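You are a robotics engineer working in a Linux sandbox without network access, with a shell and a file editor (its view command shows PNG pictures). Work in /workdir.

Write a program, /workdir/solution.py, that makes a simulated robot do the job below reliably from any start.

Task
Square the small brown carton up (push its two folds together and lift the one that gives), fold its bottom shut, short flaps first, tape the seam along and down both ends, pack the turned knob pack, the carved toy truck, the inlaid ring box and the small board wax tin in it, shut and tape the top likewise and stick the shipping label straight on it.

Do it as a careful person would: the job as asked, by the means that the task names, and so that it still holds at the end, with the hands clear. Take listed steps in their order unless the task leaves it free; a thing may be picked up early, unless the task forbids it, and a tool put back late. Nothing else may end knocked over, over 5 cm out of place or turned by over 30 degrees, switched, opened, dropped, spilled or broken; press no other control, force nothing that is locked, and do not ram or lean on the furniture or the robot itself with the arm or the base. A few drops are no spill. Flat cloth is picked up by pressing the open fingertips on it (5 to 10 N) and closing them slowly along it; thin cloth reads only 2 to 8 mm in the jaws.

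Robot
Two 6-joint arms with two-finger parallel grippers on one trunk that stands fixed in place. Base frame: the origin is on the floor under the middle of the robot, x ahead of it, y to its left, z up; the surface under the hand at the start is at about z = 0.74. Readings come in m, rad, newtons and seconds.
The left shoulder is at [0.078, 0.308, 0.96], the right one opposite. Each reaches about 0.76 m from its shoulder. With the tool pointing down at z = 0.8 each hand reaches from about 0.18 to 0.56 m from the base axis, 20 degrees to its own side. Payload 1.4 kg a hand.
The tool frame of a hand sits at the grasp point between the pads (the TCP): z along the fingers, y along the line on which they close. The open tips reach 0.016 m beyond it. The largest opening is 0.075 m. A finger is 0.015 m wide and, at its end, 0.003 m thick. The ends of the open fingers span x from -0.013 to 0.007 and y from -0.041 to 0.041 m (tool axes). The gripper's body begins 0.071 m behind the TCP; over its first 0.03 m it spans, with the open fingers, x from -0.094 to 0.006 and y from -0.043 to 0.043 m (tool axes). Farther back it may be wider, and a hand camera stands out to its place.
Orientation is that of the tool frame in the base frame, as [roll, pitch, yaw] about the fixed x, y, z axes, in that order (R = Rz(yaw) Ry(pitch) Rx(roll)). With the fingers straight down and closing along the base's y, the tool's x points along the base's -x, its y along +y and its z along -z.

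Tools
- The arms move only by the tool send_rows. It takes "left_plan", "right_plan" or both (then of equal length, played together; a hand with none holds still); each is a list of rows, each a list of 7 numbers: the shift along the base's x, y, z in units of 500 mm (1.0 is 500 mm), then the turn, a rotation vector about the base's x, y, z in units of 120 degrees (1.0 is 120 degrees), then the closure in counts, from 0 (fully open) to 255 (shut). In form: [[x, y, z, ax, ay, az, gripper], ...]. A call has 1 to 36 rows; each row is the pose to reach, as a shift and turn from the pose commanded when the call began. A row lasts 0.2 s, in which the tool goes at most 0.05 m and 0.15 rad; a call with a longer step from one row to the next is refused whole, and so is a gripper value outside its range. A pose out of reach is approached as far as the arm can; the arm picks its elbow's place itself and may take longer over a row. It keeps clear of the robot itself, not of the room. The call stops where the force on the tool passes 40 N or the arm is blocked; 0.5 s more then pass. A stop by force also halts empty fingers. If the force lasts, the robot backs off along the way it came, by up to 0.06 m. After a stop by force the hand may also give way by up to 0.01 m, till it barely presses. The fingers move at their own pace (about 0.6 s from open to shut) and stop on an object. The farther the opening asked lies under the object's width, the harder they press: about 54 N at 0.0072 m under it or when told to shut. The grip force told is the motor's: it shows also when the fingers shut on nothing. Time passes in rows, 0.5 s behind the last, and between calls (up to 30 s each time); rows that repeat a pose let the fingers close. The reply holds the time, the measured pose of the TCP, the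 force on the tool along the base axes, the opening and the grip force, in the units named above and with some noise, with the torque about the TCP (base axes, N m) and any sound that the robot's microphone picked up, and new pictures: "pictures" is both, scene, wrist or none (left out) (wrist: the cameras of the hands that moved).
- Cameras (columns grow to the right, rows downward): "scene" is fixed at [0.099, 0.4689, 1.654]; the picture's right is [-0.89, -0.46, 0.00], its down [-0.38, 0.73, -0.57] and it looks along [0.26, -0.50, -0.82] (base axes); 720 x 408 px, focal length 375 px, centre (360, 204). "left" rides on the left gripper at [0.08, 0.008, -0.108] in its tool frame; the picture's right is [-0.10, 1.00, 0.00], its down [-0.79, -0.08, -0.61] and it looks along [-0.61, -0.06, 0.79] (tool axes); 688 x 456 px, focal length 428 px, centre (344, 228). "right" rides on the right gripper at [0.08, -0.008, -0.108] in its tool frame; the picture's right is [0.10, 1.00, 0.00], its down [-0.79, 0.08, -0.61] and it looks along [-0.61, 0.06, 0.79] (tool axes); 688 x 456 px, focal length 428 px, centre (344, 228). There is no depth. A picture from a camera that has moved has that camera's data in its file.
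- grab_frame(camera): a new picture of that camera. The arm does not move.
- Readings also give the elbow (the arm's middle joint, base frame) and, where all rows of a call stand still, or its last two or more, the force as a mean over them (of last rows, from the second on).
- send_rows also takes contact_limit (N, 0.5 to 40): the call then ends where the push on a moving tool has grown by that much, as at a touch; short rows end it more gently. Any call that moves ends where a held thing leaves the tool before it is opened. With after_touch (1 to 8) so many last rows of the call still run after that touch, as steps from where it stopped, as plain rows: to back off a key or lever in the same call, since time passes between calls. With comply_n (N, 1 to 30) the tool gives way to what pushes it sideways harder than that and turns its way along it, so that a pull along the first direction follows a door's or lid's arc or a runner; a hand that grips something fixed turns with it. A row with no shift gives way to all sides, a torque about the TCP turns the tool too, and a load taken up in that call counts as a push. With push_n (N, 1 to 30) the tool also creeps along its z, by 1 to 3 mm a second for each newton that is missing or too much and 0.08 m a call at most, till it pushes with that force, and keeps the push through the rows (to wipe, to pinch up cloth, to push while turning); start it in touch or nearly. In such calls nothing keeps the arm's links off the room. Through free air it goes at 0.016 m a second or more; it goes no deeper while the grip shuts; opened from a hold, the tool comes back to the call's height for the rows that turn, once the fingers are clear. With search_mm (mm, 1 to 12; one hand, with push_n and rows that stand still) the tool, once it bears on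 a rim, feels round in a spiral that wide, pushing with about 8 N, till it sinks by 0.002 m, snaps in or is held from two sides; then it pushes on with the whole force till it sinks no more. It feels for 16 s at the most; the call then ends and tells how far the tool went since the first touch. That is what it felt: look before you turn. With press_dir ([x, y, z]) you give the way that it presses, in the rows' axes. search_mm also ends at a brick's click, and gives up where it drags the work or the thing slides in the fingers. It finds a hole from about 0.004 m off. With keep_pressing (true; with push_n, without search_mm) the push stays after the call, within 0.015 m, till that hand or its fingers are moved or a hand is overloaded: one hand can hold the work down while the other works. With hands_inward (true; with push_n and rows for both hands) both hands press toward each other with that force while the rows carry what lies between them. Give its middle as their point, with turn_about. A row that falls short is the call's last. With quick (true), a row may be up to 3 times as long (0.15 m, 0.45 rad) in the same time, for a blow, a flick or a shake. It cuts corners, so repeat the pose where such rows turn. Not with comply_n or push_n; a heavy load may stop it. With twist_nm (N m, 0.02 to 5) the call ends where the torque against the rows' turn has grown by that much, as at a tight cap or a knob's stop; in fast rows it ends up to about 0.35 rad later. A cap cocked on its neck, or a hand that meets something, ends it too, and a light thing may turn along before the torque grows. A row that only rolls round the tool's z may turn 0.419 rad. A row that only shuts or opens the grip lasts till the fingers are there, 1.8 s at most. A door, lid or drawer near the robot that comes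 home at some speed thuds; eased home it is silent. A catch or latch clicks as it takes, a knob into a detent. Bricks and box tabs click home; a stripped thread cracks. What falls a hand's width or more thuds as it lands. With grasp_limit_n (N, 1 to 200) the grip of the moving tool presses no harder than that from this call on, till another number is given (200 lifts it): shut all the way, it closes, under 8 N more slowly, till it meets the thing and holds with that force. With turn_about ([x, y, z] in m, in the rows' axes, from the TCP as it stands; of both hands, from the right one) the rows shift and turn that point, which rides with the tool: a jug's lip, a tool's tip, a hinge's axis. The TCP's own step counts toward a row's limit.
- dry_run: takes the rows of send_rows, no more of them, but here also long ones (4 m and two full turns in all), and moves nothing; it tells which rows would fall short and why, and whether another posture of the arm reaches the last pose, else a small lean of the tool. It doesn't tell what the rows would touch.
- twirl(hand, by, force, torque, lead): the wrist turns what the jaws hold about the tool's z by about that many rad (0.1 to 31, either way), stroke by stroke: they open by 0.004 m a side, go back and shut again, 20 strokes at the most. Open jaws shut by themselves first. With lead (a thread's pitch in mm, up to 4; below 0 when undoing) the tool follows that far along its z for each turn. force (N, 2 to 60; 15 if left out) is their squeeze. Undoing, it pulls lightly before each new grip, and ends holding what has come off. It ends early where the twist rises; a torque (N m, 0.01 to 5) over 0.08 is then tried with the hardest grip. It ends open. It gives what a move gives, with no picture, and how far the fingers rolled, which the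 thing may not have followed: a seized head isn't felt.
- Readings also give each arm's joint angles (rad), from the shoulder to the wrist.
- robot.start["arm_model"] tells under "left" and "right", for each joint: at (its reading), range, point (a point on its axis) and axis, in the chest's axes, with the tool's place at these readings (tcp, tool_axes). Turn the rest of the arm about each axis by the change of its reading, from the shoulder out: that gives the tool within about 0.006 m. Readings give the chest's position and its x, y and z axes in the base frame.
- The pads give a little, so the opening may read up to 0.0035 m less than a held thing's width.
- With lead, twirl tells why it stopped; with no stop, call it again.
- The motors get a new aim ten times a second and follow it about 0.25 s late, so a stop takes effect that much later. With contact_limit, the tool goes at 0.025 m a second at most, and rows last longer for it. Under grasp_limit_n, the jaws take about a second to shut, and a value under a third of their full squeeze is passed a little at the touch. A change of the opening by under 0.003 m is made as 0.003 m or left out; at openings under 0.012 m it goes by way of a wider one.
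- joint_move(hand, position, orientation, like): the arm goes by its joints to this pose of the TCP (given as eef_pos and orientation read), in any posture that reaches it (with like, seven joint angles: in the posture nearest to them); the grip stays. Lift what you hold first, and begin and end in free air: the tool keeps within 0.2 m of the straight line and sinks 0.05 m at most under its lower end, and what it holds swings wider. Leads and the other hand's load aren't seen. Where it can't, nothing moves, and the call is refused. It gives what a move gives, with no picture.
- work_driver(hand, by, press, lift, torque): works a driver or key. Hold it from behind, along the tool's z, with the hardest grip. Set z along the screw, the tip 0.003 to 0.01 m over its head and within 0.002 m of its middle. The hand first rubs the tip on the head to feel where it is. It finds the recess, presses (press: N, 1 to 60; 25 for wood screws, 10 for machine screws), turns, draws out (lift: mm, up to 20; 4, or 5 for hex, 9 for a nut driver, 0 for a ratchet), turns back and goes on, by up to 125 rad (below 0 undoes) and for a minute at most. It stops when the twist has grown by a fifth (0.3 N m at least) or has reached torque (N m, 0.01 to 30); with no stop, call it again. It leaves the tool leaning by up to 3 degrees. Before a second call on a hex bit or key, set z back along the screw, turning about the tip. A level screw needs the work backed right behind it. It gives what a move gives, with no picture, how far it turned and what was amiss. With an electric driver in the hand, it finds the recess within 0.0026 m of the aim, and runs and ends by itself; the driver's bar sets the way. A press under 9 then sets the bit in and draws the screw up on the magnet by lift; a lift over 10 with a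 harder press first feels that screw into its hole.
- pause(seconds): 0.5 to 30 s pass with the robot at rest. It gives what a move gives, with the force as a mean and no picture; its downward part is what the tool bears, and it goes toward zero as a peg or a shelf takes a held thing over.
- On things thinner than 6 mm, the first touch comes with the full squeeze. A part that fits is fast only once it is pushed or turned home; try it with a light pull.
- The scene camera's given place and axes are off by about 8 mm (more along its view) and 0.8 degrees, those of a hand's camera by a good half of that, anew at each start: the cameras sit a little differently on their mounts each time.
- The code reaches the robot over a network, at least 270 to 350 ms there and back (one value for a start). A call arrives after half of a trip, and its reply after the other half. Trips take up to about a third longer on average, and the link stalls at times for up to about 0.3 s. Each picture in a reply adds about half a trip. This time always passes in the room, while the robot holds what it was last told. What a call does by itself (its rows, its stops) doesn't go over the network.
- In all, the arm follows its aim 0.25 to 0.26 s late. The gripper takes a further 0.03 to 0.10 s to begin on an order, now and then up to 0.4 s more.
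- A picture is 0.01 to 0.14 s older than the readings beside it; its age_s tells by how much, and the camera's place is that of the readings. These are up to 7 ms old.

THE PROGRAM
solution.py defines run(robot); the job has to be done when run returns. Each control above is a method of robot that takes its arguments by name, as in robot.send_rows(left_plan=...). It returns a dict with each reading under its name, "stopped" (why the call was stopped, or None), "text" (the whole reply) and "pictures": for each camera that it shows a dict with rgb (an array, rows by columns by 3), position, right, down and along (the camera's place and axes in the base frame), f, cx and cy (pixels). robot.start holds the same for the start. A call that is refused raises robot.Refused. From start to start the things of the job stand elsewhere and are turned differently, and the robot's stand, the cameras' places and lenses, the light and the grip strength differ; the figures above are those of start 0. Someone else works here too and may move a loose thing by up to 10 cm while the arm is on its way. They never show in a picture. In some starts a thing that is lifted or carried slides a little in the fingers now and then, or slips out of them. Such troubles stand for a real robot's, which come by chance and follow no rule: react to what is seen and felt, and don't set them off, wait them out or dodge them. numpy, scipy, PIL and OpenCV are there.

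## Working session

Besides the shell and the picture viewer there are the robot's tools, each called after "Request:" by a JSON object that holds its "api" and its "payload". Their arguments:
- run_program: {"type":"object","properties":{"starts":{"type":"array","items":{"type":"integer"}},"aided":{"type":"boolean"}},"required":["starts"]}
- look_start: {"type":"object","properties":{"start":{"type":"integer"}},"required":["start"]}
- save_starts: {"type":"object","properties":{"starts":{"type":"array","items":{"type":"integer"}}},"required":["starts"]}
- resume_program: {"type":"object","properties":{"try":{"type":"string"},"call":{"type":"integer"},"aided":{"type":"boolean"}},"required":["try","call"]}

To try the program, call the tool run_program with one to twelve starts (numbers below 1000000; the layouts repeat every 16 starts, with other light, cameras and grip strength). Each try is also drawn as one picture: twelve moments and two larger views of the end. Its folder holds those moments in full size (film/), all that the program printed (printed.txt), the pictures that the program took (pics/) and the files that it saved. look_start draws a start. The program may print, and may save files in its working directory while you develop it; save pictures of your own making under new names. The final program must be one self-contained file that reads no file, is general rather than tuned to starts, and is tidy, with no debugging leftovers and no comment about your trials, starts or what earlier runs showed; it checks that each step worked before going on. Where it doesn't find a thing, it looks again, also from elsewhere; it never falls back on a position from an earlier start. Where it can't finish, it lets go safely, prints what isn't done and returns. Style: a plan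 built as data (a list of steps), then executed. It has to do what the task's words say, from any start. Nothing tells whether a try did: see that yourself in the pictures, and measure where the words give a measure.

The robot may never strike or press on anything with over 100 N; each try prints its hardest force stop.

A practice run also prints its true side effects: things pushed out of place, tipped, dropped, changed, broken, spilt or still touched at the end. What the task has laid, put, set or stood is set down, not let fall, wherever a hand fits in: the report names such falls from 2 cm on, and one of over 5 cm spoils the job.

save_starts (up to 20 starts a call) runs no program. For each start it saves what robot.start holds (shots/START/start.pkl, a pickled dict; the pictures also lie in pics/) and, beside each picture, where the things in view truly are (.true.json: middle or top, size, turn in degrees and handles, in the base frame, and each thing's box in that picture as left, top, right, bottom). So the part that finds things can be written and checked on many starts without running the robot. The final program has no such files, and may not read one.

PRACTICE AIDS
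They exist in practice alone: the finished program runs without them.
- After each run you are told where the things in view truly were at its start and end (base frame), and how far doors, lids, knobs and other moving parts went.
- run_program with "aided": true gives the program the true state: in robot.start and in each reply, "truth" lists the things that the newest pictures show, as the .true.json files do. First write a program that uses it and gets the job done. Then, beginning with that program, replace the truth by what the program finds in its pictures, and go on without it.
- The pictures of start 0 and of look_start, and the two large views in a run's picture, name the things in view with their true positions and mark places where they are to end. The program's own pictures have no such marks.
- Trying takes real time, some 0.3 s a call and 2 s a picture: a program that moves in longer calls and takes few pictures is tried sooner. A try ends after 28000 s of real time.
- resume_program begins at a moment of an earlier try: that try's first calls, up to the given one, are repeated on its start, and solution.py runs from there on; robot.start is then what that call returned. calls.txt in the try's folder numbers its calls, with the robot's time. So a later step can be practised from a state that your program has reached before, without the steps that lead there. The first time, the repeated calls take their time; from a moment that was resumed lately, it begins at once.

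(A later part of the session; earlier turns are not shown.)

```bash
cd /workdir && cat fin/i_carton.py fin/j_seal.py fin/c_things.py
```

```text
# ---------------------------------------------------------------- squaring the carton

CREASE_SETS = 7         # seconds for which a crease is held, so that it springs back less


def fixtures(job): return job.room('carton', 'gun', *GOODS)


def arrange(job):
    """Chooses where on the table each piece of work is done."""
    plans = []
    for start in ((), (0.41, -0.26, -100, 0.38, -0.2, -35), (0.38, -0.2, -80, 0.35, -0.17, -45)):
        plans.append(Arrangement.suited(fixtures(job), start, known={}))
        if plans[-1].left_over < 2.2: break
    job.layout = min(plans, key=lambda plan: plan.left_over)
    job.layout.known.clear()
    job.log_layout(plans)


def fit_to_square(job):
    return job.hold(Squaring).left_over < 1.2 and job.hold(Raising, carton=job.carton.but(skew=90), goal=job.layout.standing).left_over < 1.2


def make_room(job):
    holds = [hold for _, hold in job.layout.holds()]
    if job.carton.skew < 20:
        holds.append(job.hold(Dragging, fixtures(job), goal=job.layout.flat))
    clear_away(job, Sweep(*holds).points, ('gun', *GOODS))


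def slide(job, kind, goal, will_do):
    """Slides the carton under both fingertips until it is at goal, or near it where will_do says that it will do."""
    for _ in range(8):
        off = job.carton.spot - goal
        if (norm(off[:2]) < 0.01 and abs(off[2]) < 3) or (norm(off[:2]) < 0.03 and abs(off[2]) < 10 and will_do(job)): return
        hold = job.hold(kind, goal=goal)
        job.gather({hand: hold.press(hand, 0, 30) for hand in HANDS})
        job.play({hand: [hold.press(hand, 0, 8), hold.press(hand, 0, 0, 1)] for hand in HANDS}, step=5, hold=2)
        shares, ways = np.linspace(0, hold.part, 9), {hand: [] for hand in HANDS}
        for hand, (last, share) in itertools.product(HANDS, zip(shares, shares[1:])):
            step = hold.press(hand, share).p - hold.press(hand, last).p
            ways[hand].append(hold.press(hand, share, 0, 1, hold.PULL * step / (norm(step) + 0.0002)))
        job.play(ways, step=8, hold=2)
        for _ in range(3):
            misses = {hand: (hold.press(hand, hold.part).p - arm.pose()[0]) * V(1, 1, 0) for hand, arm in job.arms.items()}
            job.log_text(str([fmt(m[:2] * 1000) for m in misses.values()]))
            if max(map(norm, misses.values())) < 0.005: break
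            ways = {hand: [hold.press(hand, hold.part, 0, 0, ways[hand][-1].F + 130 * miss)] for hand, miss in misses.items()}
            job.play(ways, hold=2)
        job.play({hand: hold.press(hand, hold.part, 0, 0.7).but(p=arm.pose()[0]) for hand, arm in job.arms.items()})
        job.withdraw({hand: hold.press(hand, hold.part, 40) for hand in HANDS})
        job.carton = job.carton.but(spot=hold.spot(hold.part))
        job.see_carton()
    raise Trouble('the carton does not slide into place')


def drag(job): slide(job, Dragging, job.layout.flat, fit_to_square)


def pin_lower_layer(job, hold):
    """Feels with the left fingertip for the narrow ledge by which the lower layer juts out, and presses on it."""
    def height(y):
        trace, job.trace = job.trace, False
        job.move({'left': [job.left.goal().back(0, 14), hold.pin(y - 5, 22)]}, step=12)
        job.move({'left': [hold.pin(y - 2, 13), hold.pin(y, 7), hold.pin(y, 7, 4)]}, step=4, hold=1)
        job.trace = trace
        return (job.left.pose()[0][2] - TABLE) * 1000

    def on_ledge(z): return 1.3 < z - np.median(heights[:3]) < 4.8

    y, heights = -137, [height(-139), height(-137)]
    while y < -108 and heights[-1] < np.median(heights[:3]) + 4.8 and not all(map(on_ledge, heights[-3:])):
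        y += 2; heights.append(height(y))
    job.log_text(f'ledge {y} {fmt(heights, 1)}')
    for back in (0, 2, 3.5, 1, 5):
        if on_ledge(height(y - back) if back else heights[-1]):
            job.move({'left': hold.pin(y - back, 6, 11)}, hold=1)
            job.log_text(f'  {back} {(job.left.pose()[0][2] - TABLE) * 1000:.1f}')
            return True
    return False


def push_over(job, hold):
    """Lifts the far fold with the right fingertip and pushes it over, as far as it takes to spring back upright."""
    job.move({'right': [hold.fold(0, 0, 18).back(0, 5), hold.fold(0, 0, 15).but(F=-1.5 * UP)]}, step=4, hold=1)
    floor = UP * (job.right.pose()[0][2] - TABLE - 0.001)
    def arc(angles, push): return {'right': [way.but(p=way.p + floor) for way in (hold.fold(angle, push) for angle in angles)]}

    job.move(arc([0], 2), step=4, hold=1)
    job.move(arc((3, 6, 12, 20, 30), 3), step=8)
    job.move(arc((45, 60, 75, 90, 105, 120, hold.OVER), 3), step=12)
    job.call('pause', seconds=CREASE_SETS)
    job.move(arc((120, 105, 90, 75, 60), 0), step=12)


def square(job):
    """Pins the lower layer, lifts the far fold and pushes it past upright, so that the carton springs back to square."""
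    for _ in range(4):
        flat, hold = job.carton, job.hold(Squaring)
        job.gather({'left': hold.pin(-146, 30), 'right': hold.fold(0, 0, 22).back(0, 25)})
        if pin_lower_layer(job, hold):
            push_over(job, hold)
            job.carton = job.carton.but(skew=90)
        job.withdraw({'left': job.left.goal().back(45, 10)})
        job.see_carton(otherwise=flat)
        if job.carton.skew > 75: return
    raise Trouble('the carton does not open')


def stand_up(job):
    """Pinches the lying carton's upper flap and stands the carton on its other end."""
    hold = job.hold(Raising, goal=job.layout.standing)
    job.rest('right')
    job.gather({'left': hold.pinch(0, 44).back(60)})
    job.move({'left': hold.pinch(0, 44)}, step=15, hold=1)
    job.move({'left': hold.pinch(0, 0)}, hold=3)
    if not 1.2 < job.left.gap < 6: raise Trouble('the flap is not between the fingers')
    job.move({'left': [hold.pinch(angle) for angle in range(10, 91, 10)]}, step=12, turn=0.08, hold=1)
    job.move({'left': hold.pinch(90, 40)}, hold=2)
    job.withdraw({'left': hold.pinch(90, 40).back(55)})
    job.carton = job.carton.but(spot=hold.goal, lying=False)
    job.see_carton()


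def lay_down(job):
    """Lays the carton that stands on its open end on its side."""
    slide(job, Turning, job.layout.tipping, lambda job: job.hold(Tipping, goal=job.layout.laid).left_over < 1.5)
    hold, standing = job.hold(Tipping, goal=job.layout.laid), job.carton
    def both(*step): return {hand: hold.squeeze(hand, *step) for hand in HANDS}

    job.gather(both(0, 0, 30))
    job.play(both(0, 0, 12), step=10)
    job.play(both(0, 2), step=6, hold=1)
    job.play(both(0, 7), hold=2)
    job.play({hand: [hold.squeeze(hand, angle, 7) for angle in range(15, 91, 15)] for hand in HANDS}, step=12, turn=0.08, hold=1)
    job.play({hand: [hold.squeeze(hand, 90), hold.squeeze(hand, 90, 0, 20)] for hand in HANDS}, step=10, hold=1)
    job.withdraw({hand: hold.squeeze(hand, 90, 0, 25).back(20, 40) for hand in HANDS})
    job.carton = Carton(hold.goal, skew=90, lower=standing.upper)
    job.see_carton(otherwise=standing)
    if not job.carton.lying: raise Trouble('the carton does not tip over')

# ---------------------------------------------------------------- shutting and taping an end

def press_in(job, hold, shear):
    """Pushes both flaps in by stages, each with the force that the last one took. False where a flap catches.

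    While the flaps pass the rim, shear pulls the carton square, so that they fit between its walls.
    """
    efforts, lifts, angles = V(1, 1), V(0, 0), V(-90, -90)
    for _ in range(24):
        before, (angles, felt, sunk) = angles, np.transpose([hold.felt(hand, arm) for hand, arm in job.arms.items()])
        job.log_fold(angles, felt, sunk)
        blocked = (felt > 1.7) & (angles > 72) & (angles < before + 4)
        if all(angles > hold.DEEP - 4 - 14 * blocked): return True
        if any(blocked & (angles < hold.DEEP - 18)) or np.ptp(angles) > 60: break
        if angles.mean() > 12: efforts = np.clip(0.3 * efforts + 0.7 * felt, 0.8, 1.6)
        lifts = np.clip(lifts + 0.7 * sunk, 0, 12)
        goals = np.minimum(np.maximum(angles, 0) + 13, min(max(angles.min(), 0) + 28, hold.DEEP))
        job.move({hand: hold.push(hand, goal, effort, 0, shear * (65 < goal < 115), lift)
                  for hand, goal, effort, lift in zip(HANDS, goals, efforts, lifts)}, step=5)
    return False


def fold_pair(job, kind, springs_to):
    """Pushes two facing flaps well past where they are to stay, and holds them there while their creases set."""
    hold = job.hold(kind)
    def pushes(*steps): return {hand: [hold.push(hand, *step) for step in steps] for hand in HANDS}

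    job.gather({hand: hold.push(hand, 0, 0, 24).back(0, 30) for hand in HANDS})
    job.move(pushes((0, 0, 24), (0, 0, 5)), step=15)
    for shear in hold.SHEARS:
        done = press_in(job, hold, shear)
        if done: break
        job.move(pushes((80, 0.8), (62, 0.4)), step=8)
    job.call('pause', seconds=CREASE_SETS)
    job.move(pushes(*[(angle,) for angle in np.linspace(hold.DEEP, springs_to - 12, 4)[1:]]), step=15)
    job.withdraw({hand: arm.goal().back(0, 60) for hand, arm in job.arms.items()})
    job.carton = hold.folded(springs_to)
    job.see_carton()
    if not done: raise Trouble('a flap catches')


def take_gun(job):
    lay_gun_ready(job, Sweep(*[hold for _, hold in job.layout.holds()][2:]))
    pick(job, 'gun', lambda: (0, 'right', GUN_GRIP))
    job.gun_rest = job.spots.pop('gun')


def up_and_over(job, hold):
    """Rolls the gun up the near wall, and on till it is felt to have gone over the edge."""
    end, push = hold.END, V(-5.5, 0, 0)
    job.play({'right': [hold.roller(end, hold.LOW), hold.roller(end, hold.LOW, push)],
              'left': [hold.shut(0, 40, V(0, 0, -16)), hold.shut(0, 40, V(3, 0, -16))]}, step=8, hold=3)
    job.play({'right': hold.roller(end, 34, push)}, step=6)
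    wall = hold.miss(job.right)[0]
    if abs(wall + hold.GIVE) > 16: raise Trouble('the roller does not meet the wall where it should')
    hold.off = V(wall + hold.GIVE, 0, 0)
    for down in range(26, -20, -5):
        job.play({'right': hold.roller(end, down, 0.8 * push)}, step=5)
        if hold.miss(job.right)[0] < -hold.GIVE - 5: break
    else:
        raise Trouble('the roller does not get over the edge')
    job.play({'right': [hold.roller(end - 16, 0, V(-2, 0, -1)), hold.roller(end - 20, 0, V(-0.5, 0, -6))],
              'left': hold.shut(0, 40, V(0, 0, -16))}, step=4, hold=1)


def over_and_down(job, hold):
    """Lets the roller over the far edge, rolls it down that wall and tips the gun till its blade cuts the tape."""
    end, push = -hold.END, V(5.5, 0, 0)
    hold.off = hold.off + UP * (hold.miss(job.right)[2] + hold.GIVE - 2)
    job.play({'right': [hold.roller(end + 8, 1, -3 * UP), hold.roller(end - 10, 8), hold.roller(end - 10, 31)]}, step=6)
    job.play({'right': hold.roller(end, 31, push), 'left': hold.steady(0, V(-3, 0, -16))}, hold=3)
    if hold.miss(job.right)[0] > 25: raise Trouble('the roller does not meet the wall where it should')
    job.play({'right': hold.roller(end, hold.LOW, push)}, step=5)
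    job.play({'right': hold.roller(end, hold.LOW, push, hold.CUT)}, turn=0.04, hold=1)
    job.play({'right': [hold.roller(end, hold.LOW, ZERO, hold.CUT), hold.roller(end - 22, hold.LOW, ZERO, hold.CUT)],
              'left': hold.steady(0, V(0, 0, -16))}, step=8)


def tape(job):
    hold, press = job.hold(Taping), -6 * UP
    job.go('left', hold.shut(62, 75)); job.settle('left')
    job.travel('right', hold.roller(hold.END + 25, hold.LOW), job.boxes(), turn=0.08); job.settle('right')
    job.play({'left': [hold.shut(30, 75, -3 * UP), hold.shut(10, 60, -8 * UP), hold.shut(0, 40, -14 * UP)]}, step=10, hold=3)
    up_and_over(job, hold)
    job.play({'right': hold.roller(hold.PAUSE, 0, press)}, step=7)
    job.carton = job.carton.but(upper=[90] * 4)
    job.withdraw({'left': hold.shut(25, 40)})
    job.play({'left': [hold.steady(30), hold.steady(3), hold.steady(0, -16 * UP)]}, step=10, hold=1)
    job.play({'right': [hold.roller(x, 0, press) for x in (0, -55, -103)]}, step=8)
    over_and_down(job, hold)
    job.withdraw({'left': hold.steady(50)})
    job.rest('left')
    job.withdraw({'right': hold.roller(-hold.END - 22, -45, ZERO, hold.CUT)})


def return_gun(job):
    job.spots['gun'] = job.gun_rest
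    put(job, 'gun', 'right', GUN_GRIP, job.gun_rest)
    job.see_carton()


def inspect(job):
    at = job.carton.frame
    for hand, x in (('left', -113), ('right', 113), ('left', 0)):
        for view in job.tour(hand, [at(x, 0, job.carton.rim - 30)] * 2, job.boxes()): pass
# ---------------------------------------------------------------- the things

BOARD, FLAP = 3.5, 75.5                 # the card's thickness and a flap's length, mm
LENGTH, WIDTH, HEIGHT = 220, 150, 101   # the carton inside, mm
GOODS = {'knob pack': (80, 48, 36), 'toy truck': (92, 44, 38), 'ring box': (52, 52, 38), 'wax tin': (56, 56, 30)}
LABEL, LABEL_HEIGHT, LEAFLET_LEAN = (76, 114, 0.2), 75, 35
ROLL, ROLLER = V(40, 8, 29), V(151, -52, 29)    # the tape roll's and the roller's middles in the gun's frame
GUN_GRIP = Frame((-0.055, -0.018, 0.025), tool(180, -12))       # the tool's place on the gun while it tapes


def panels(frame, skew, upper, lower):
    """The carton's twelve panels as boxes, about the middle of its walls: x along the seam, z along the tube.

    Walls and flaps go round from the long wall at -y; a flap is 0 degrees open and 90 shut.
    """
    slant = V(cos(skew), sin(skew), 0) * WIDTH / 2; long = V(LENGTH / 2, 0, 0)
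    folds = [-long - slant, long - slant, long + slant, -long + slant]; boxes = []
    for k in range(4):
        a, b = folds[k], folds[(k + 1) % 4]
        width = norm(b - a); u = (b - a) / width; inward = V(-u[1], u[0], 0)
        half = HEIGHT / 2 - BOARD * (k % 2)
        boxes.append(frame.box((a + b - inward * BOARD) / 2, (width, BOARD, 2 * half), np.c_[u, inward, UP]))
        for end, angle in ((1, upper[k]), (-1, lower[k])):
            out, under = UP * end * cos(angle) + inward * sin(angle), inward * cos(angle) - UP * end * sin(angle)
            boxes.append(frame.box((a + b + out * FLAP - under * BOARD) / 2 + UP * end * half,
                                   (width - 2 * BOARD, BOARD, FLAP), np.c_[u, under, out]))
    return boxes


def backed(panel, mm):
    """A panel's box made thicker by mm on its inner face, or on its outer face where mm is negative."""
    middle, axes, half = panel
    return middle + axes[:, 1] * mm / 2000, axes, half + V(0, abs(mm) / 2000, 0)


class Carton:
    """The carton's state. Its frame lies on the table: under the lower long wall's middle while the carton
    lies (the upper end then points along -y), and under the carton's middle while it stands."""

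    def __init__(self, spot, lying=True, skew=2, upper=(0, 0, 0, 0), lower=(0, 0, 0, 0)):
        self.spot, self.lying, self.skew, self.upper, self.lower = V(*spot), lying, skew, V(*upper), V(*lower)

    def but(self, **changes): return Carton(**{**vars(self), **changes})

    @property
    def frame(self): return on_table(*self.spot)

    @property
    def rim(self):
        """The height of the long flaps' upper hinges while it stands, mm."""
        return HEIGHT + (BOARD if self.lower.min() > 45 else FLAP)

    @property
    def middle(self):
        at = self.frame
        if self.lying: return Frame(at(WIDTH / 2 * cos(self.skew), 0, BOARD + WIDTH / 2 * sin(self.skew)), at.R @ Rx(90))
        return Frame(at(0, 0, self.rim - HEIGHT / 2), at.R)

    def boxes(self): return panels(self.middle, self.skew, self.upper, self.lower)


def block(size, middle): return V(*middle) + SIGNS * size / 2
def disc(r, z, x=0, y=0): return np.array([(x + r * cos(a), y + r * sin(a), z) for a in range(0, 360, 15)])
def gun_boxes(at): return [at.box(ROLL, (100, 100, 58)), at.box((-85, -18, 27), (140, 30, 34)), at.box((125, -35, 29), (80, 60, 58))]


GUN_SKIN = np.vstack([disc(r, z, *c[:2])[::k] for r, c, k in ((55, ROLL, 2), (12, ROLLER, 4)) for z in (0, 58)] + [block((140, 24, 34), (-85, -18, 27))])


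def shape(name, spot):
    """A thing's boxes where it stands at spot (x, y and yaw)."""
    at = on_table(*spot)
    if name == 'gun': return gun_boxes(at)
    if name == 'feeder': return [at.box((0, 26, 37.5), (120, 118, 75)), at.box((0, 0, LABEL_HEIGHT), LABEL)]
    if name == 'leaflet': return [at.box((110, 0, 124), (30, 520, 330), Ry(LEAFLET_LEAN))]
    return [at.box((0, 0, GOODS[name][2] / 2), GOODS[name])]
```

```bash
cd /workdir && cat fin/f_holds.py
```

```text
# ---------------------------------------------------------------- how the hands stand to the work

def lack(have, want, unit_of_lack):
    """By how much values fall short of what is wanted, as one number."""
    return norm(np.maximum(want - np.asarray(have), 0)) / unit_of_lack


def between(a, b, share): return a + (b - a) * share


class Room:
    """What a piece of work has to keep clear of: boxes, and the table's near edge."""

    def __init__(self, boxes, near): self.boxes, self.near = boxes, near
    def keeps(self, points, mm): return lack(distance(points, self.boxes), mm / 1000, 0.006)
    def bears(self, points, mm): return lack(np.asarray(points)[..., 0], self.near + mm / 1000, 0.005)

    def strain(self, ways, work=(), mm=7):
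        """What stands against the hands being at these waypoints, with the boxes of the work about them."""
        strain, arms = [], []
        for hand, way in ways.items():
            q, margin = way.solve(hand)
            give = jacobian(hand, q, way.pt).T @ way.F / STIFF
            X, r = balls(hand, q); arms.append((balls(hand, q + give)[0], X, r))
            points = hand_points(way.gap / 1000)
            P = way.p + (points[points[:, 2] < -0.01] - way.pt) @ way.R.T
            strain += [lack(np.r_[margin, q + give - Q_LOW, Q_HIGH - q - give], 0.16, 0.05), lack(-abs(give), -0.14, 0.02),
                       lack(leeway(hand, X, r), 0.014, 0.005), lack(X[3:5, 0], 0.07, 0.015), lack(P[:, 2], TABLE + 0.008, 0.004),
                       self.keeps(P, 15), lack(distance(P, work), mm / 1000, 0.004),
                       lack(arm_room(hand, q, [*self.boxes, *work]), 0.015, 0.005)]
        return strain + [lack([apart(a[k], a[2], b[k], b[2]) for k in (0, 1)], 0.012, 0.005) for a, b in itertools.combinations(arms, 2)]


class Sweep(Room):
    """Gathers the points near the table that a piece of work passes through."""

    def __init__(self, *holds):
        super().__init__([], 0)
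        self.points = np.zeros((0, 3))
        for hold in holds: hold.strains(self)

    def keeps(self, points, mm):
        self.points = np.vstack([self.points, points[points[:, 2] < TABLE + 0.09]])
        return 0


class Hold:
    """The hands' waypoints for one piece of work. CHOICES is what is free in them: a likely value and a spread each."""
    CHOICES = {}

    def __init__(self, x, **given):
        vars(self).update(zip(self.CHOICES, x), choices=x, **given)

    @classmethod
    def suited(cls, room, start=(), **given):
        """The choices that strain the arms least; .left_over tells what strain remains."""
        likely, spread = np.array(list(cls.CHOICES.values()), float).T
        first = (np.r_[start, likely[len(start):]] - likely) / spread + 0.3
        fit = least_squares(lambda u: np.r_[cls(likely + u * spread, **given).strains(room), 0.5 * u], first, max_nfev=25, ftol=0.005)
        hold = cls(likely + fit.x * spread, **given)
        hold.left_over = fit.fun[:-len(likely)].max()
        return hold


class Dragging(Hold):
    """Both fingertips press on the flat carton and slide it towards the spot goal, 40 degrees at a time."""
    CHOICES = dict(way_x=(0, 0.04), way_y=(0, 0.04), way_yaw=(0, 12), left_x=(-30, 40), left_y=(20, 40), left_tilt=(18, 6), left_roll=(0, 30),
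                   right_x=(140, 40), right_y=(-20, 40), right_tilt=(8, 8), right_roll=(0, 30))
    FACE, HALF = V(75, 0, 2 * BOARD), V(160, 97)        # the middle of what is pressed on, and its usable half sizes
    PRESS, PULL = 7, 2.8                                # N

    @property
    def part(self): return 1 / math.ceil(abs(self.goal[2] - self.carton.spot[2]) / 40 + 0.01)

    def spot(self, share):
        bulge = V(self.way_x, self.way_y, self.way_yaw) * 4 * share * (1 - share)
        return shifted(between(shifted(self.carton.spot, self.FACE[0]), shifted(self.goal, self.FACE[0]), share) + bulge, -self.FACE[0])

    def press(self, hand, share, up=0, effort=0, pull=ZERO):
        x, y, tilt, roll = (getattr(self, f'{hand}_{part}') for part in ('x', 'y', 'tilt', 'roll'))
        p = on_table(*self.spot(share))(x, y, self.FACE[2] + up)
        return Way(p, tool(heading(p - shoulder(hand)), tilt, roll), 0, pull - UP * effort * self.PRESS)

    def strains(self, room):
        tips = V((self.left_x, self.left_y), (self.right_x, self.right_y))
        strain = [lack(-outside(tips - self.FACE[:2], self.HALF), 0, 5), lack(norm(tips[0] - tips[1]), 150, 15), lack((-self.left_tilt, -self.right_tilt), -28, 2)]
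        for share in np.linspace(0, 1, 7)[1:]:
            carton = self.carton.but(spot=self.spot(share))
            strain += [room.keeps(skin(carton.boxes(), 0.04), 15), room.bears(carton.frame(*self.FACE), 60)]
        for share, up in ((0, 30), (0, 0), (self.part / 2, 0), (self.part, 0), (self.part, 30)):
            ways = {hand: self.press(hand, share, up, 1) for hand in HANDS}
            strain += room.strain(ways) + [room.bears([way.p for way in ways.values()], 25)]
        return strain


class Turning(Dragging):
    """The same on the shut end of the carton while it stands on its open one."""
    CHOICES = {**Dragging.CHOICES, 'way_x': (0, 0.01), 'way_y': (0, 0.01), 'left_x': (-75, 20), 'left_y': (0, 20), 'right_x': (75, 20), 'right_y': (0, 20)}
    FACE, HALF, PRESS, PULL = V(0, 0, HEIGHT + FLAP + BOARD), V(90, 45), 4.5, 3.4


class Squaring(Hold):
    """The left fingertip pins the lower layer of the flat carton; the right one lifts the far fold and pushes it over."""
    CHOICES = dict(pin_x=(-25, 18), az=(75, 10), tilt=(35, 3), fold_az=(180, 12), fold_tilt=(29, 3))
    FOLD_Y, OVER = -45, 137

    def pin(self, y, z, push=0):
        at = self.carton.frame
        return Way(at(self.pin_x, y, z), at.R @ tool(self.az, self.tilt, self.az + 3), 0, at.along(0, max(push - 5, 0) / 4, -push))

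    def fold(self, angle, push=0, out=0):
        at = self.carton.frame; R = at.R @ Ry(-angle)
        r, under = np.interp(angle, (0, 90), (148, 137)) + out, np.interp(angle, (0, 6, 60), (1.5, 7.4, 4))
        force = at.along(-max(sin(angle), angle < 90), 0, cos(angle) * (0.5 if angle < 90 else 1)) * push
        return Way(at(110, self.FOLD_Y, BOARD) + R @ V(r, 0, -under) / 1000, at.R @ tool(self.fold_az, self.fold_tilt, self.fold_az - 90), 0, force)

    def strains(self, room):
        at, pin = self.carton.frame, self.pin(-124, 3, 10)
        strain = [room.bears([at(self.pin_x, -135), at(275, self.FOLD_Y)], 15), room.bears(at(0, 0), 60)]
        for angle in (2, 90, 120, self.OVER):
            boxes = self.carton.but(skew=angle).boxes()
            strain += room.strain({'left': pin, 'right': self.fold(angle, 3)}, boxes, 2) + [room.keeps(skin(boxes, 0.04), 15)]
        return strain


class Raising(Hold):
    """The left hand pinches the lying carton's upper long flap, lifts the carton by it and stands it up at the spot goal."""
    CHOICES = dict(x=(0, 25), az=(45, 8), dip=(16, 4), roll=(90, 5), yaw_share=(0.3, 0.3), way_x=(0, 0.04), way_y=(0, 0.04))

    def state(self, angle):
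        """The frame of the carton's middle when it has been turned up by angle."""
        k, height = angle / 90, self.carton.but(lying=False).rim - HEIGHT / 2
        x, y = between(self.carton.middle.origin[:2], self.goal[:2], k) + V(self.way_x, self.way_y) * 4 * k * (1 - k)
        yaw = between(self.carton.spot[2], self.goal[2], k + (self.yaw_share - 0.5) * 4 * k * (1 - k))
        z = height * sin(angle) + (WIDTH / 2 + BOARD) * cos(angle) + np.interp(angle, (0, 20, 80, 90), (0, 14, 20, 0))
        return Frame(on_table(x, y)(0, 0, z), Rz(yaw) @ Rx(90 - angle))

    def pinch(self, angle, gap=0):
        middle, bent = self.state(angle), np.interp(angle, (0, 30, 80, 90), (self.dip, 2, 4, 0))
        flap = -bent if angle else self.carton.upper[2]
        hinge = V(self.x + WIDTH / 2 * cos(self.carton.skew), WIDTH / 2 * sin(self.carton.skew) + BOARD / 2, HEIGHT / 2)
        return Way(middle(*hinge + 63 * V(0, -sin(flap), cos(flap))), middle.R @ Rx(-90 - bent) @ tool(self.az, 90, self.roll), gap, pt=ZERO)

    def strains(self, room):
        strain = []
        for angle in (0, 30, 60, 90):
            middle = self.state(angle); boxes = panels(middle, self.carton.skew, self.carton.upper, self.carton.lower)
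            strain += room.strain({'left': self.pinch(angle)}, boxes[:7] + boxes[8:], 3)
            strain += [room.keeps(skin(boxes, 0.04), 20), room.bears(middle.origin, 60)]
        return strain + room.strain({'left': self.pinch(0, 40).back(60)}) + room.strain({'left': self.pinch(90, 40).back(45)})


class Folding(Hold):
    """Both hands push a pair of facing flaps in, so that their pushes on the light carton cancel.

    CREASE is the greatest torque that such a flap takes, in N mm, and DEEP the angle that it is pushed to.
    """

    def hinge(self, hand):
        """The frame of a hand's flap: x along the hinge, y into the carton, z up."""
        at, k = self.carton.frame, self.FLAPS[hand]
        R, reach = at.R @ Rz(90 * k), LENGTH / 2 if k % 2 else WIDTH / 2
        return Frame(at.origin + R @ V(self.shift * (1 if k < 2 else -1), -reach - BOARD / 2, self.carton.rim - BOARD * (k % 2)) / 1000, R)

    def reach(self, angle): return np.interp(angle, (30, min(self.DEEP, 130)), (60, self.r))

    def push(self, hand, angle, effort=0, out=0, shear=0, lift=0):
        """The fingertip on a flap at this angle. An effort of 1 is the force that the crease usually takes."""
        hinge, along, normal = self.hinge(hand), V(0, sin(angle), cos(angle)), V(0, -cos(angle), sin(angle))
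        inward, aside, yaw, back = (getattr(self, f'{hand}_{part}', 0) for part in ('inward', 'aside', 'yaw', 'back'))
        R = hinge.R @ Rx(inward - np.interp(angle, (85, 130), (0, back))) @ Ry(aside) @ Rz(yaw) @ DOWN
        force = effort * self.CREASE * np.interp(angle, (0, 10, 24, 45, 80, 110), (0.2, 0.55, 1, 1, 0.65, 0.45)) / self.reach(angle)
        return Way(hinge(*along * (self.reach(angle) + lift) + normal * (3.5 + out)), R, 0, hinge.along(*-force * normal - V(shear, 0, 0)))

    def felt(self, hand, arm):
        """How far a hand has folded its flap, with what effort, and by how much its tip has sunk towards the hinge."""
        _, y, z = self.hinge(hand).local(arm.pose()[0])
        angle = heading((z, y)) + 4; usual = self.push(hand, angle, 1).F
        return angle, arm.exerts() @ usual / (usual @ usual), self.reach(angle) - math.hypot(y, z)

    def folded(self, angle):
        return self.carton.but(upper=[angle if k in self.FLAPS.values() else a for k, a in enumerate(self.carton.upper)])

    def strains(self, room):
        boxes = self.carton.boxes()
        strain = [room.bears(corners(boxes[::3]).mean(1), 10), room.keeps(skin(boxes[::3], 0.04), 20)]
        for angle, effort, out in ((0, 0, 20), (52, 1.2, 0), (82, 1.2, 0), (self.DEEP, 1, 0))[:3 + (self.DEEP > 90)]:
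            ways = {hand: self.push(hand, angle, effort, out) for hand in HANDS}
            flaps = enumerate(self.folded(angle).boxes()[1::3])
            work = [backed(flap, 25) if k in self.FLAPS.values() else backed(backed(flap, -90), 4) for k, flap in flaps if k in self.FLAPS.values() or k % 2 == 0]
            strain += room.strain(ways, work, 3)
        return strain


class ShortFolding(Folding):
    CHOICES = dict(shift=(4, 15), r=(40, 4), left_inward=(18, 10), left_aside=(-3, 10), left_yaw=(-35, 40), left_back=(17, 8),
                   right_inward=(0, 10), right_aside=(-10, 10), right_yaw=(-100, 40), right_back=(14, 8))
    FLAPS, CREASE, DEEP, SHEARS = {'left': 3, 'right': 1}, 320, 145, (1.5, 2.8, 0, -1.5, 4)


class LongFolding(Folding):
    CHOICES = dict(shift=(0, 12), r=(52, 3), left_inward=(35, 8), left_aside=(15, 12), left_yaw=(-80, 40),
                   right_inward=(38, 8), right_aside=(0, 12), right_yaw=(-45, 40))
    FLAPS, CREASE, DEEP, SHEARS = {'left': 2, 'right': 0}, 470, 84, (0,)


class Taping(Hold):
    """The right hand rolls the gun up the carton's +x wall, along the seam and down the other wall, and tips it to cut.
    The left hand first keeps the long flaps shut, and then steadies the carton from beside the tape."""
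    CHOICES = dict(rise=(80, 4), fall=(40, 1), shut_x=(-55, 12), shut_tilt=(24, 5), steady_x=(-10, 25), steady_y=(50, 5),
                   steady_az=(-40, 25), steady_tilt=(25, 5), steady_roll=(-40, 40))
    LOW, END, PAUSE = 74, LENGTH / 2 + BOARD + 10, 52       # the roller: how far down the walls, x at the walls, x while the left hand shifts
    CUT, GIVE = 20, 7       # the tipping that brings the blade to the wall; how far gun and fingers give under the roller's push, mm
    ROLLER_AT, off = GUN_GRIP.local(ROLLER / 1000) / 1000, ZERO     # off: by how much the roller has been felt to stand off, mm

    def roller(self, x, down, force=ZERO, tipped=0):
        """The roller at x, down mm below where it rolls on the top. The gun leans up from the seam less and less."""
        at, lean = self.carton.frame, np.interp(x, (-115, self.PAUSE), (self.fall, self.rise)) + tipped
        p = at(*self.off + V(x, 0, self.carton.rim + BOARD + 10 - down))
        return Way(p, at.R @ Ry(lean) @ Rx(90) @ GUN_GRIP.R, 0, at.R @ force, self.ROLLER_AT)

    def miss(self, arm):
        """How far an arm's roller stands from its goal, along the carton's axes."""
        return (arm.pose(self.ROLLER_AT)[0] - arm.goal(self.ROLLER_AT).p) @ self.carton.frame.R * 1000

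    def shut(self, up, gap, force=ZERO):
        at = self.carton.frame
        return Way(at(self.shut_x, 0, self.carton.rim + BOARD + up), at.R @ tool(0, self.shut_tilt), gap, at.R @ force)

    def steady(self, up, force=ZERO):
        at = self.carton.frame
        return Way(at(self.steady_x, self.steady_y, self.carton.rim + BOARD + up),
                   at.R @ tool(self.steady_az, self.steady_tilt, self.steady_roll), 0, at.R @ force)

    def gun(self, way):
        R = way.R @ GUN_GRIP.R.T
        return Frame(way.p - R @ ROLLER / 1000, R)

    def strains(self, room):
        shut, steady, push = self.shut(0, 40, V(3, 0, -16)), self.steady(0, V(-3, 0, -16)), V(5.5, 0, 0)
        strain = room.strain({'left': self.shut(50, 75)})
        midway = self.roller(self.PAUSE, 0, -5 * UP)
        for left, right in ((shut, self.roller(self.END + 20, self.LOW)), (shut, self.roller(self.END, 0, -push)), (self.shut(25, 40), midway),
                            (self.steady(30), midway), (steady, self.roller(-30, 0, -6 * UP)), (steady, self.roller(-self.END, 0, push)),
                            (steady, self.roller(-self.END, self.LOW, push)), (steady, self.roller(-self.END - 12, 30)),
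                            (steady, self.roller(-self.END - 22, self.LOW, ZERO, self.CUT))):
            gun = self.gun(right); points = gun.origin + GUN_SKIN @ gun.R.T / 1000
            strain += room.strain({'left': left, 'right': right}) + [room.keeps(points, 15), lack(distance(points, [SHELF]), 0.02, 0.005)]
            strain.append(lack(distance(left.p + (hand_points(left.gap / 1000) - TIP) @ left.R.T, gun_boxes(gun)), 0.012, 0.004))
        return strain


class Tipping(Hold):
    """Both hands squeeze the shut end of the carton, each with one open finger, and lay it down at the spot goal."""
    CHOICES = dict(lean=(45, 3), first=(50, 5), last=(-15, 5))

    def squeeze(self, hand, angle, force=0, out=0):
        s = SIDE[hand]
        at = on_table(*between(shifted(self.carton.spot, 0, -48), shifted(self.goal, 0, -6), angle / 90))
        R = at.R @ Rx(between(self.first, self.last, angle / 90)) @ tool(90 - 90 * s, self.lean, -90 * s)
        z = 126 * sin(angle) + 120 * cos(angle) + 12 * sin(2 * angle)
        finger = TIP - V(0, 0.0375, 0) * np.sign(R[:, 1] @ at.along(s))
        return Way(at(-s * (LENGTH / 2 + BOARD + out), 0, z), R, 75, at.along(s * force), finger)

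    def strains(self, room):
        walls = self.carton.boxes()[::3]
        strain = [room.bears(corners(walls).mean(1), 10), room.keeps(skin(walls, 0.04), 20)]
        for angle, out in ((0, 25), (0, 0), (45, 0), (90, 0), (90, 25)):
            strain += room.strain({hand: self.squeeze(hand, angle, 7 * (out == 0), out) for hand in HANDS})
        return strain


class Arrangement(Hold):
    """Where the carton lies to be squared, where it stands to be shut and taped, and where it is tipped and laid down."""
    PARTS = (Squaring, Raising, ShortFolding, LongFolding, Taping, ShortFolding, LongFolding, Taping, Tipping, Raising)
    CHOICES = dict(flat_x=(0.44, 0.04), flat_y=(-0.1, 0.04), flat_yaw=(-85, 12), x=(0.42, 0.04), y=(-0.12, 0.04), yaw=(-35, 12),
                   tip_x=(0, 0.025), tip_y=(0, 0.025), tip_yaw=(-40, 12), laid_x=(0, 25), laid_y=(-20, 25), laid_yaw=(-5, 10),
                   **{f'{k} {name}': choice for k, part in enumerate(PARTS) for name, choice in part.CHOICES.items()})

    def __init__(self, x, **given):
        super().__init__(x, **given)
        self.flat, self.standing = V(self.flat_x, self.flat_y, self.flat_yaw), V(self.x, self.y, self.yaw)
        self.tipping = self.standing + V(self.tip_x, self.tip_y, self.tip_yaw)
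        self.laid = shifted(self.tipping, self.laid_x, self.laid_y, self.laid_yaw)

    def holds(self):
        shut, ends = V(90, 90, 90, 90), V(0, 85, 0, 85)
        inverted, upright = Carton(self.standing, False, 90), Carton(self.standing, False, 90, lower=shut)
        cartons = (Carton(self.flat), Carton(self.flat, skew=87), inverted, inverted.but(upper=ends), inverted, upright,
                   upright.but(upper=ends), upright, inverted.but(spot=self.tipping, upper=shut), Carton(self.laid, skew=90, lower=shut))
        for k, (part, carton) in enumerate(zip(self.PARTS, cartons)):
            x = [getattr(self, f'{k} {name}') for name in part.CHOICES]
            goal = {Raising: self.standing, Tipping: self.laid}.get(part, carton.spot)
            yield (k, *x, *carton.spot, *goal), part(x, carton=carton, goal=goal)

    def strains(self, room):
        for key, hold in self.holds():
            if key not in self.known: self.known[key] = hold.strains(room)
        return [s for key, _ in self.holds() for s in self.known[key]]
```

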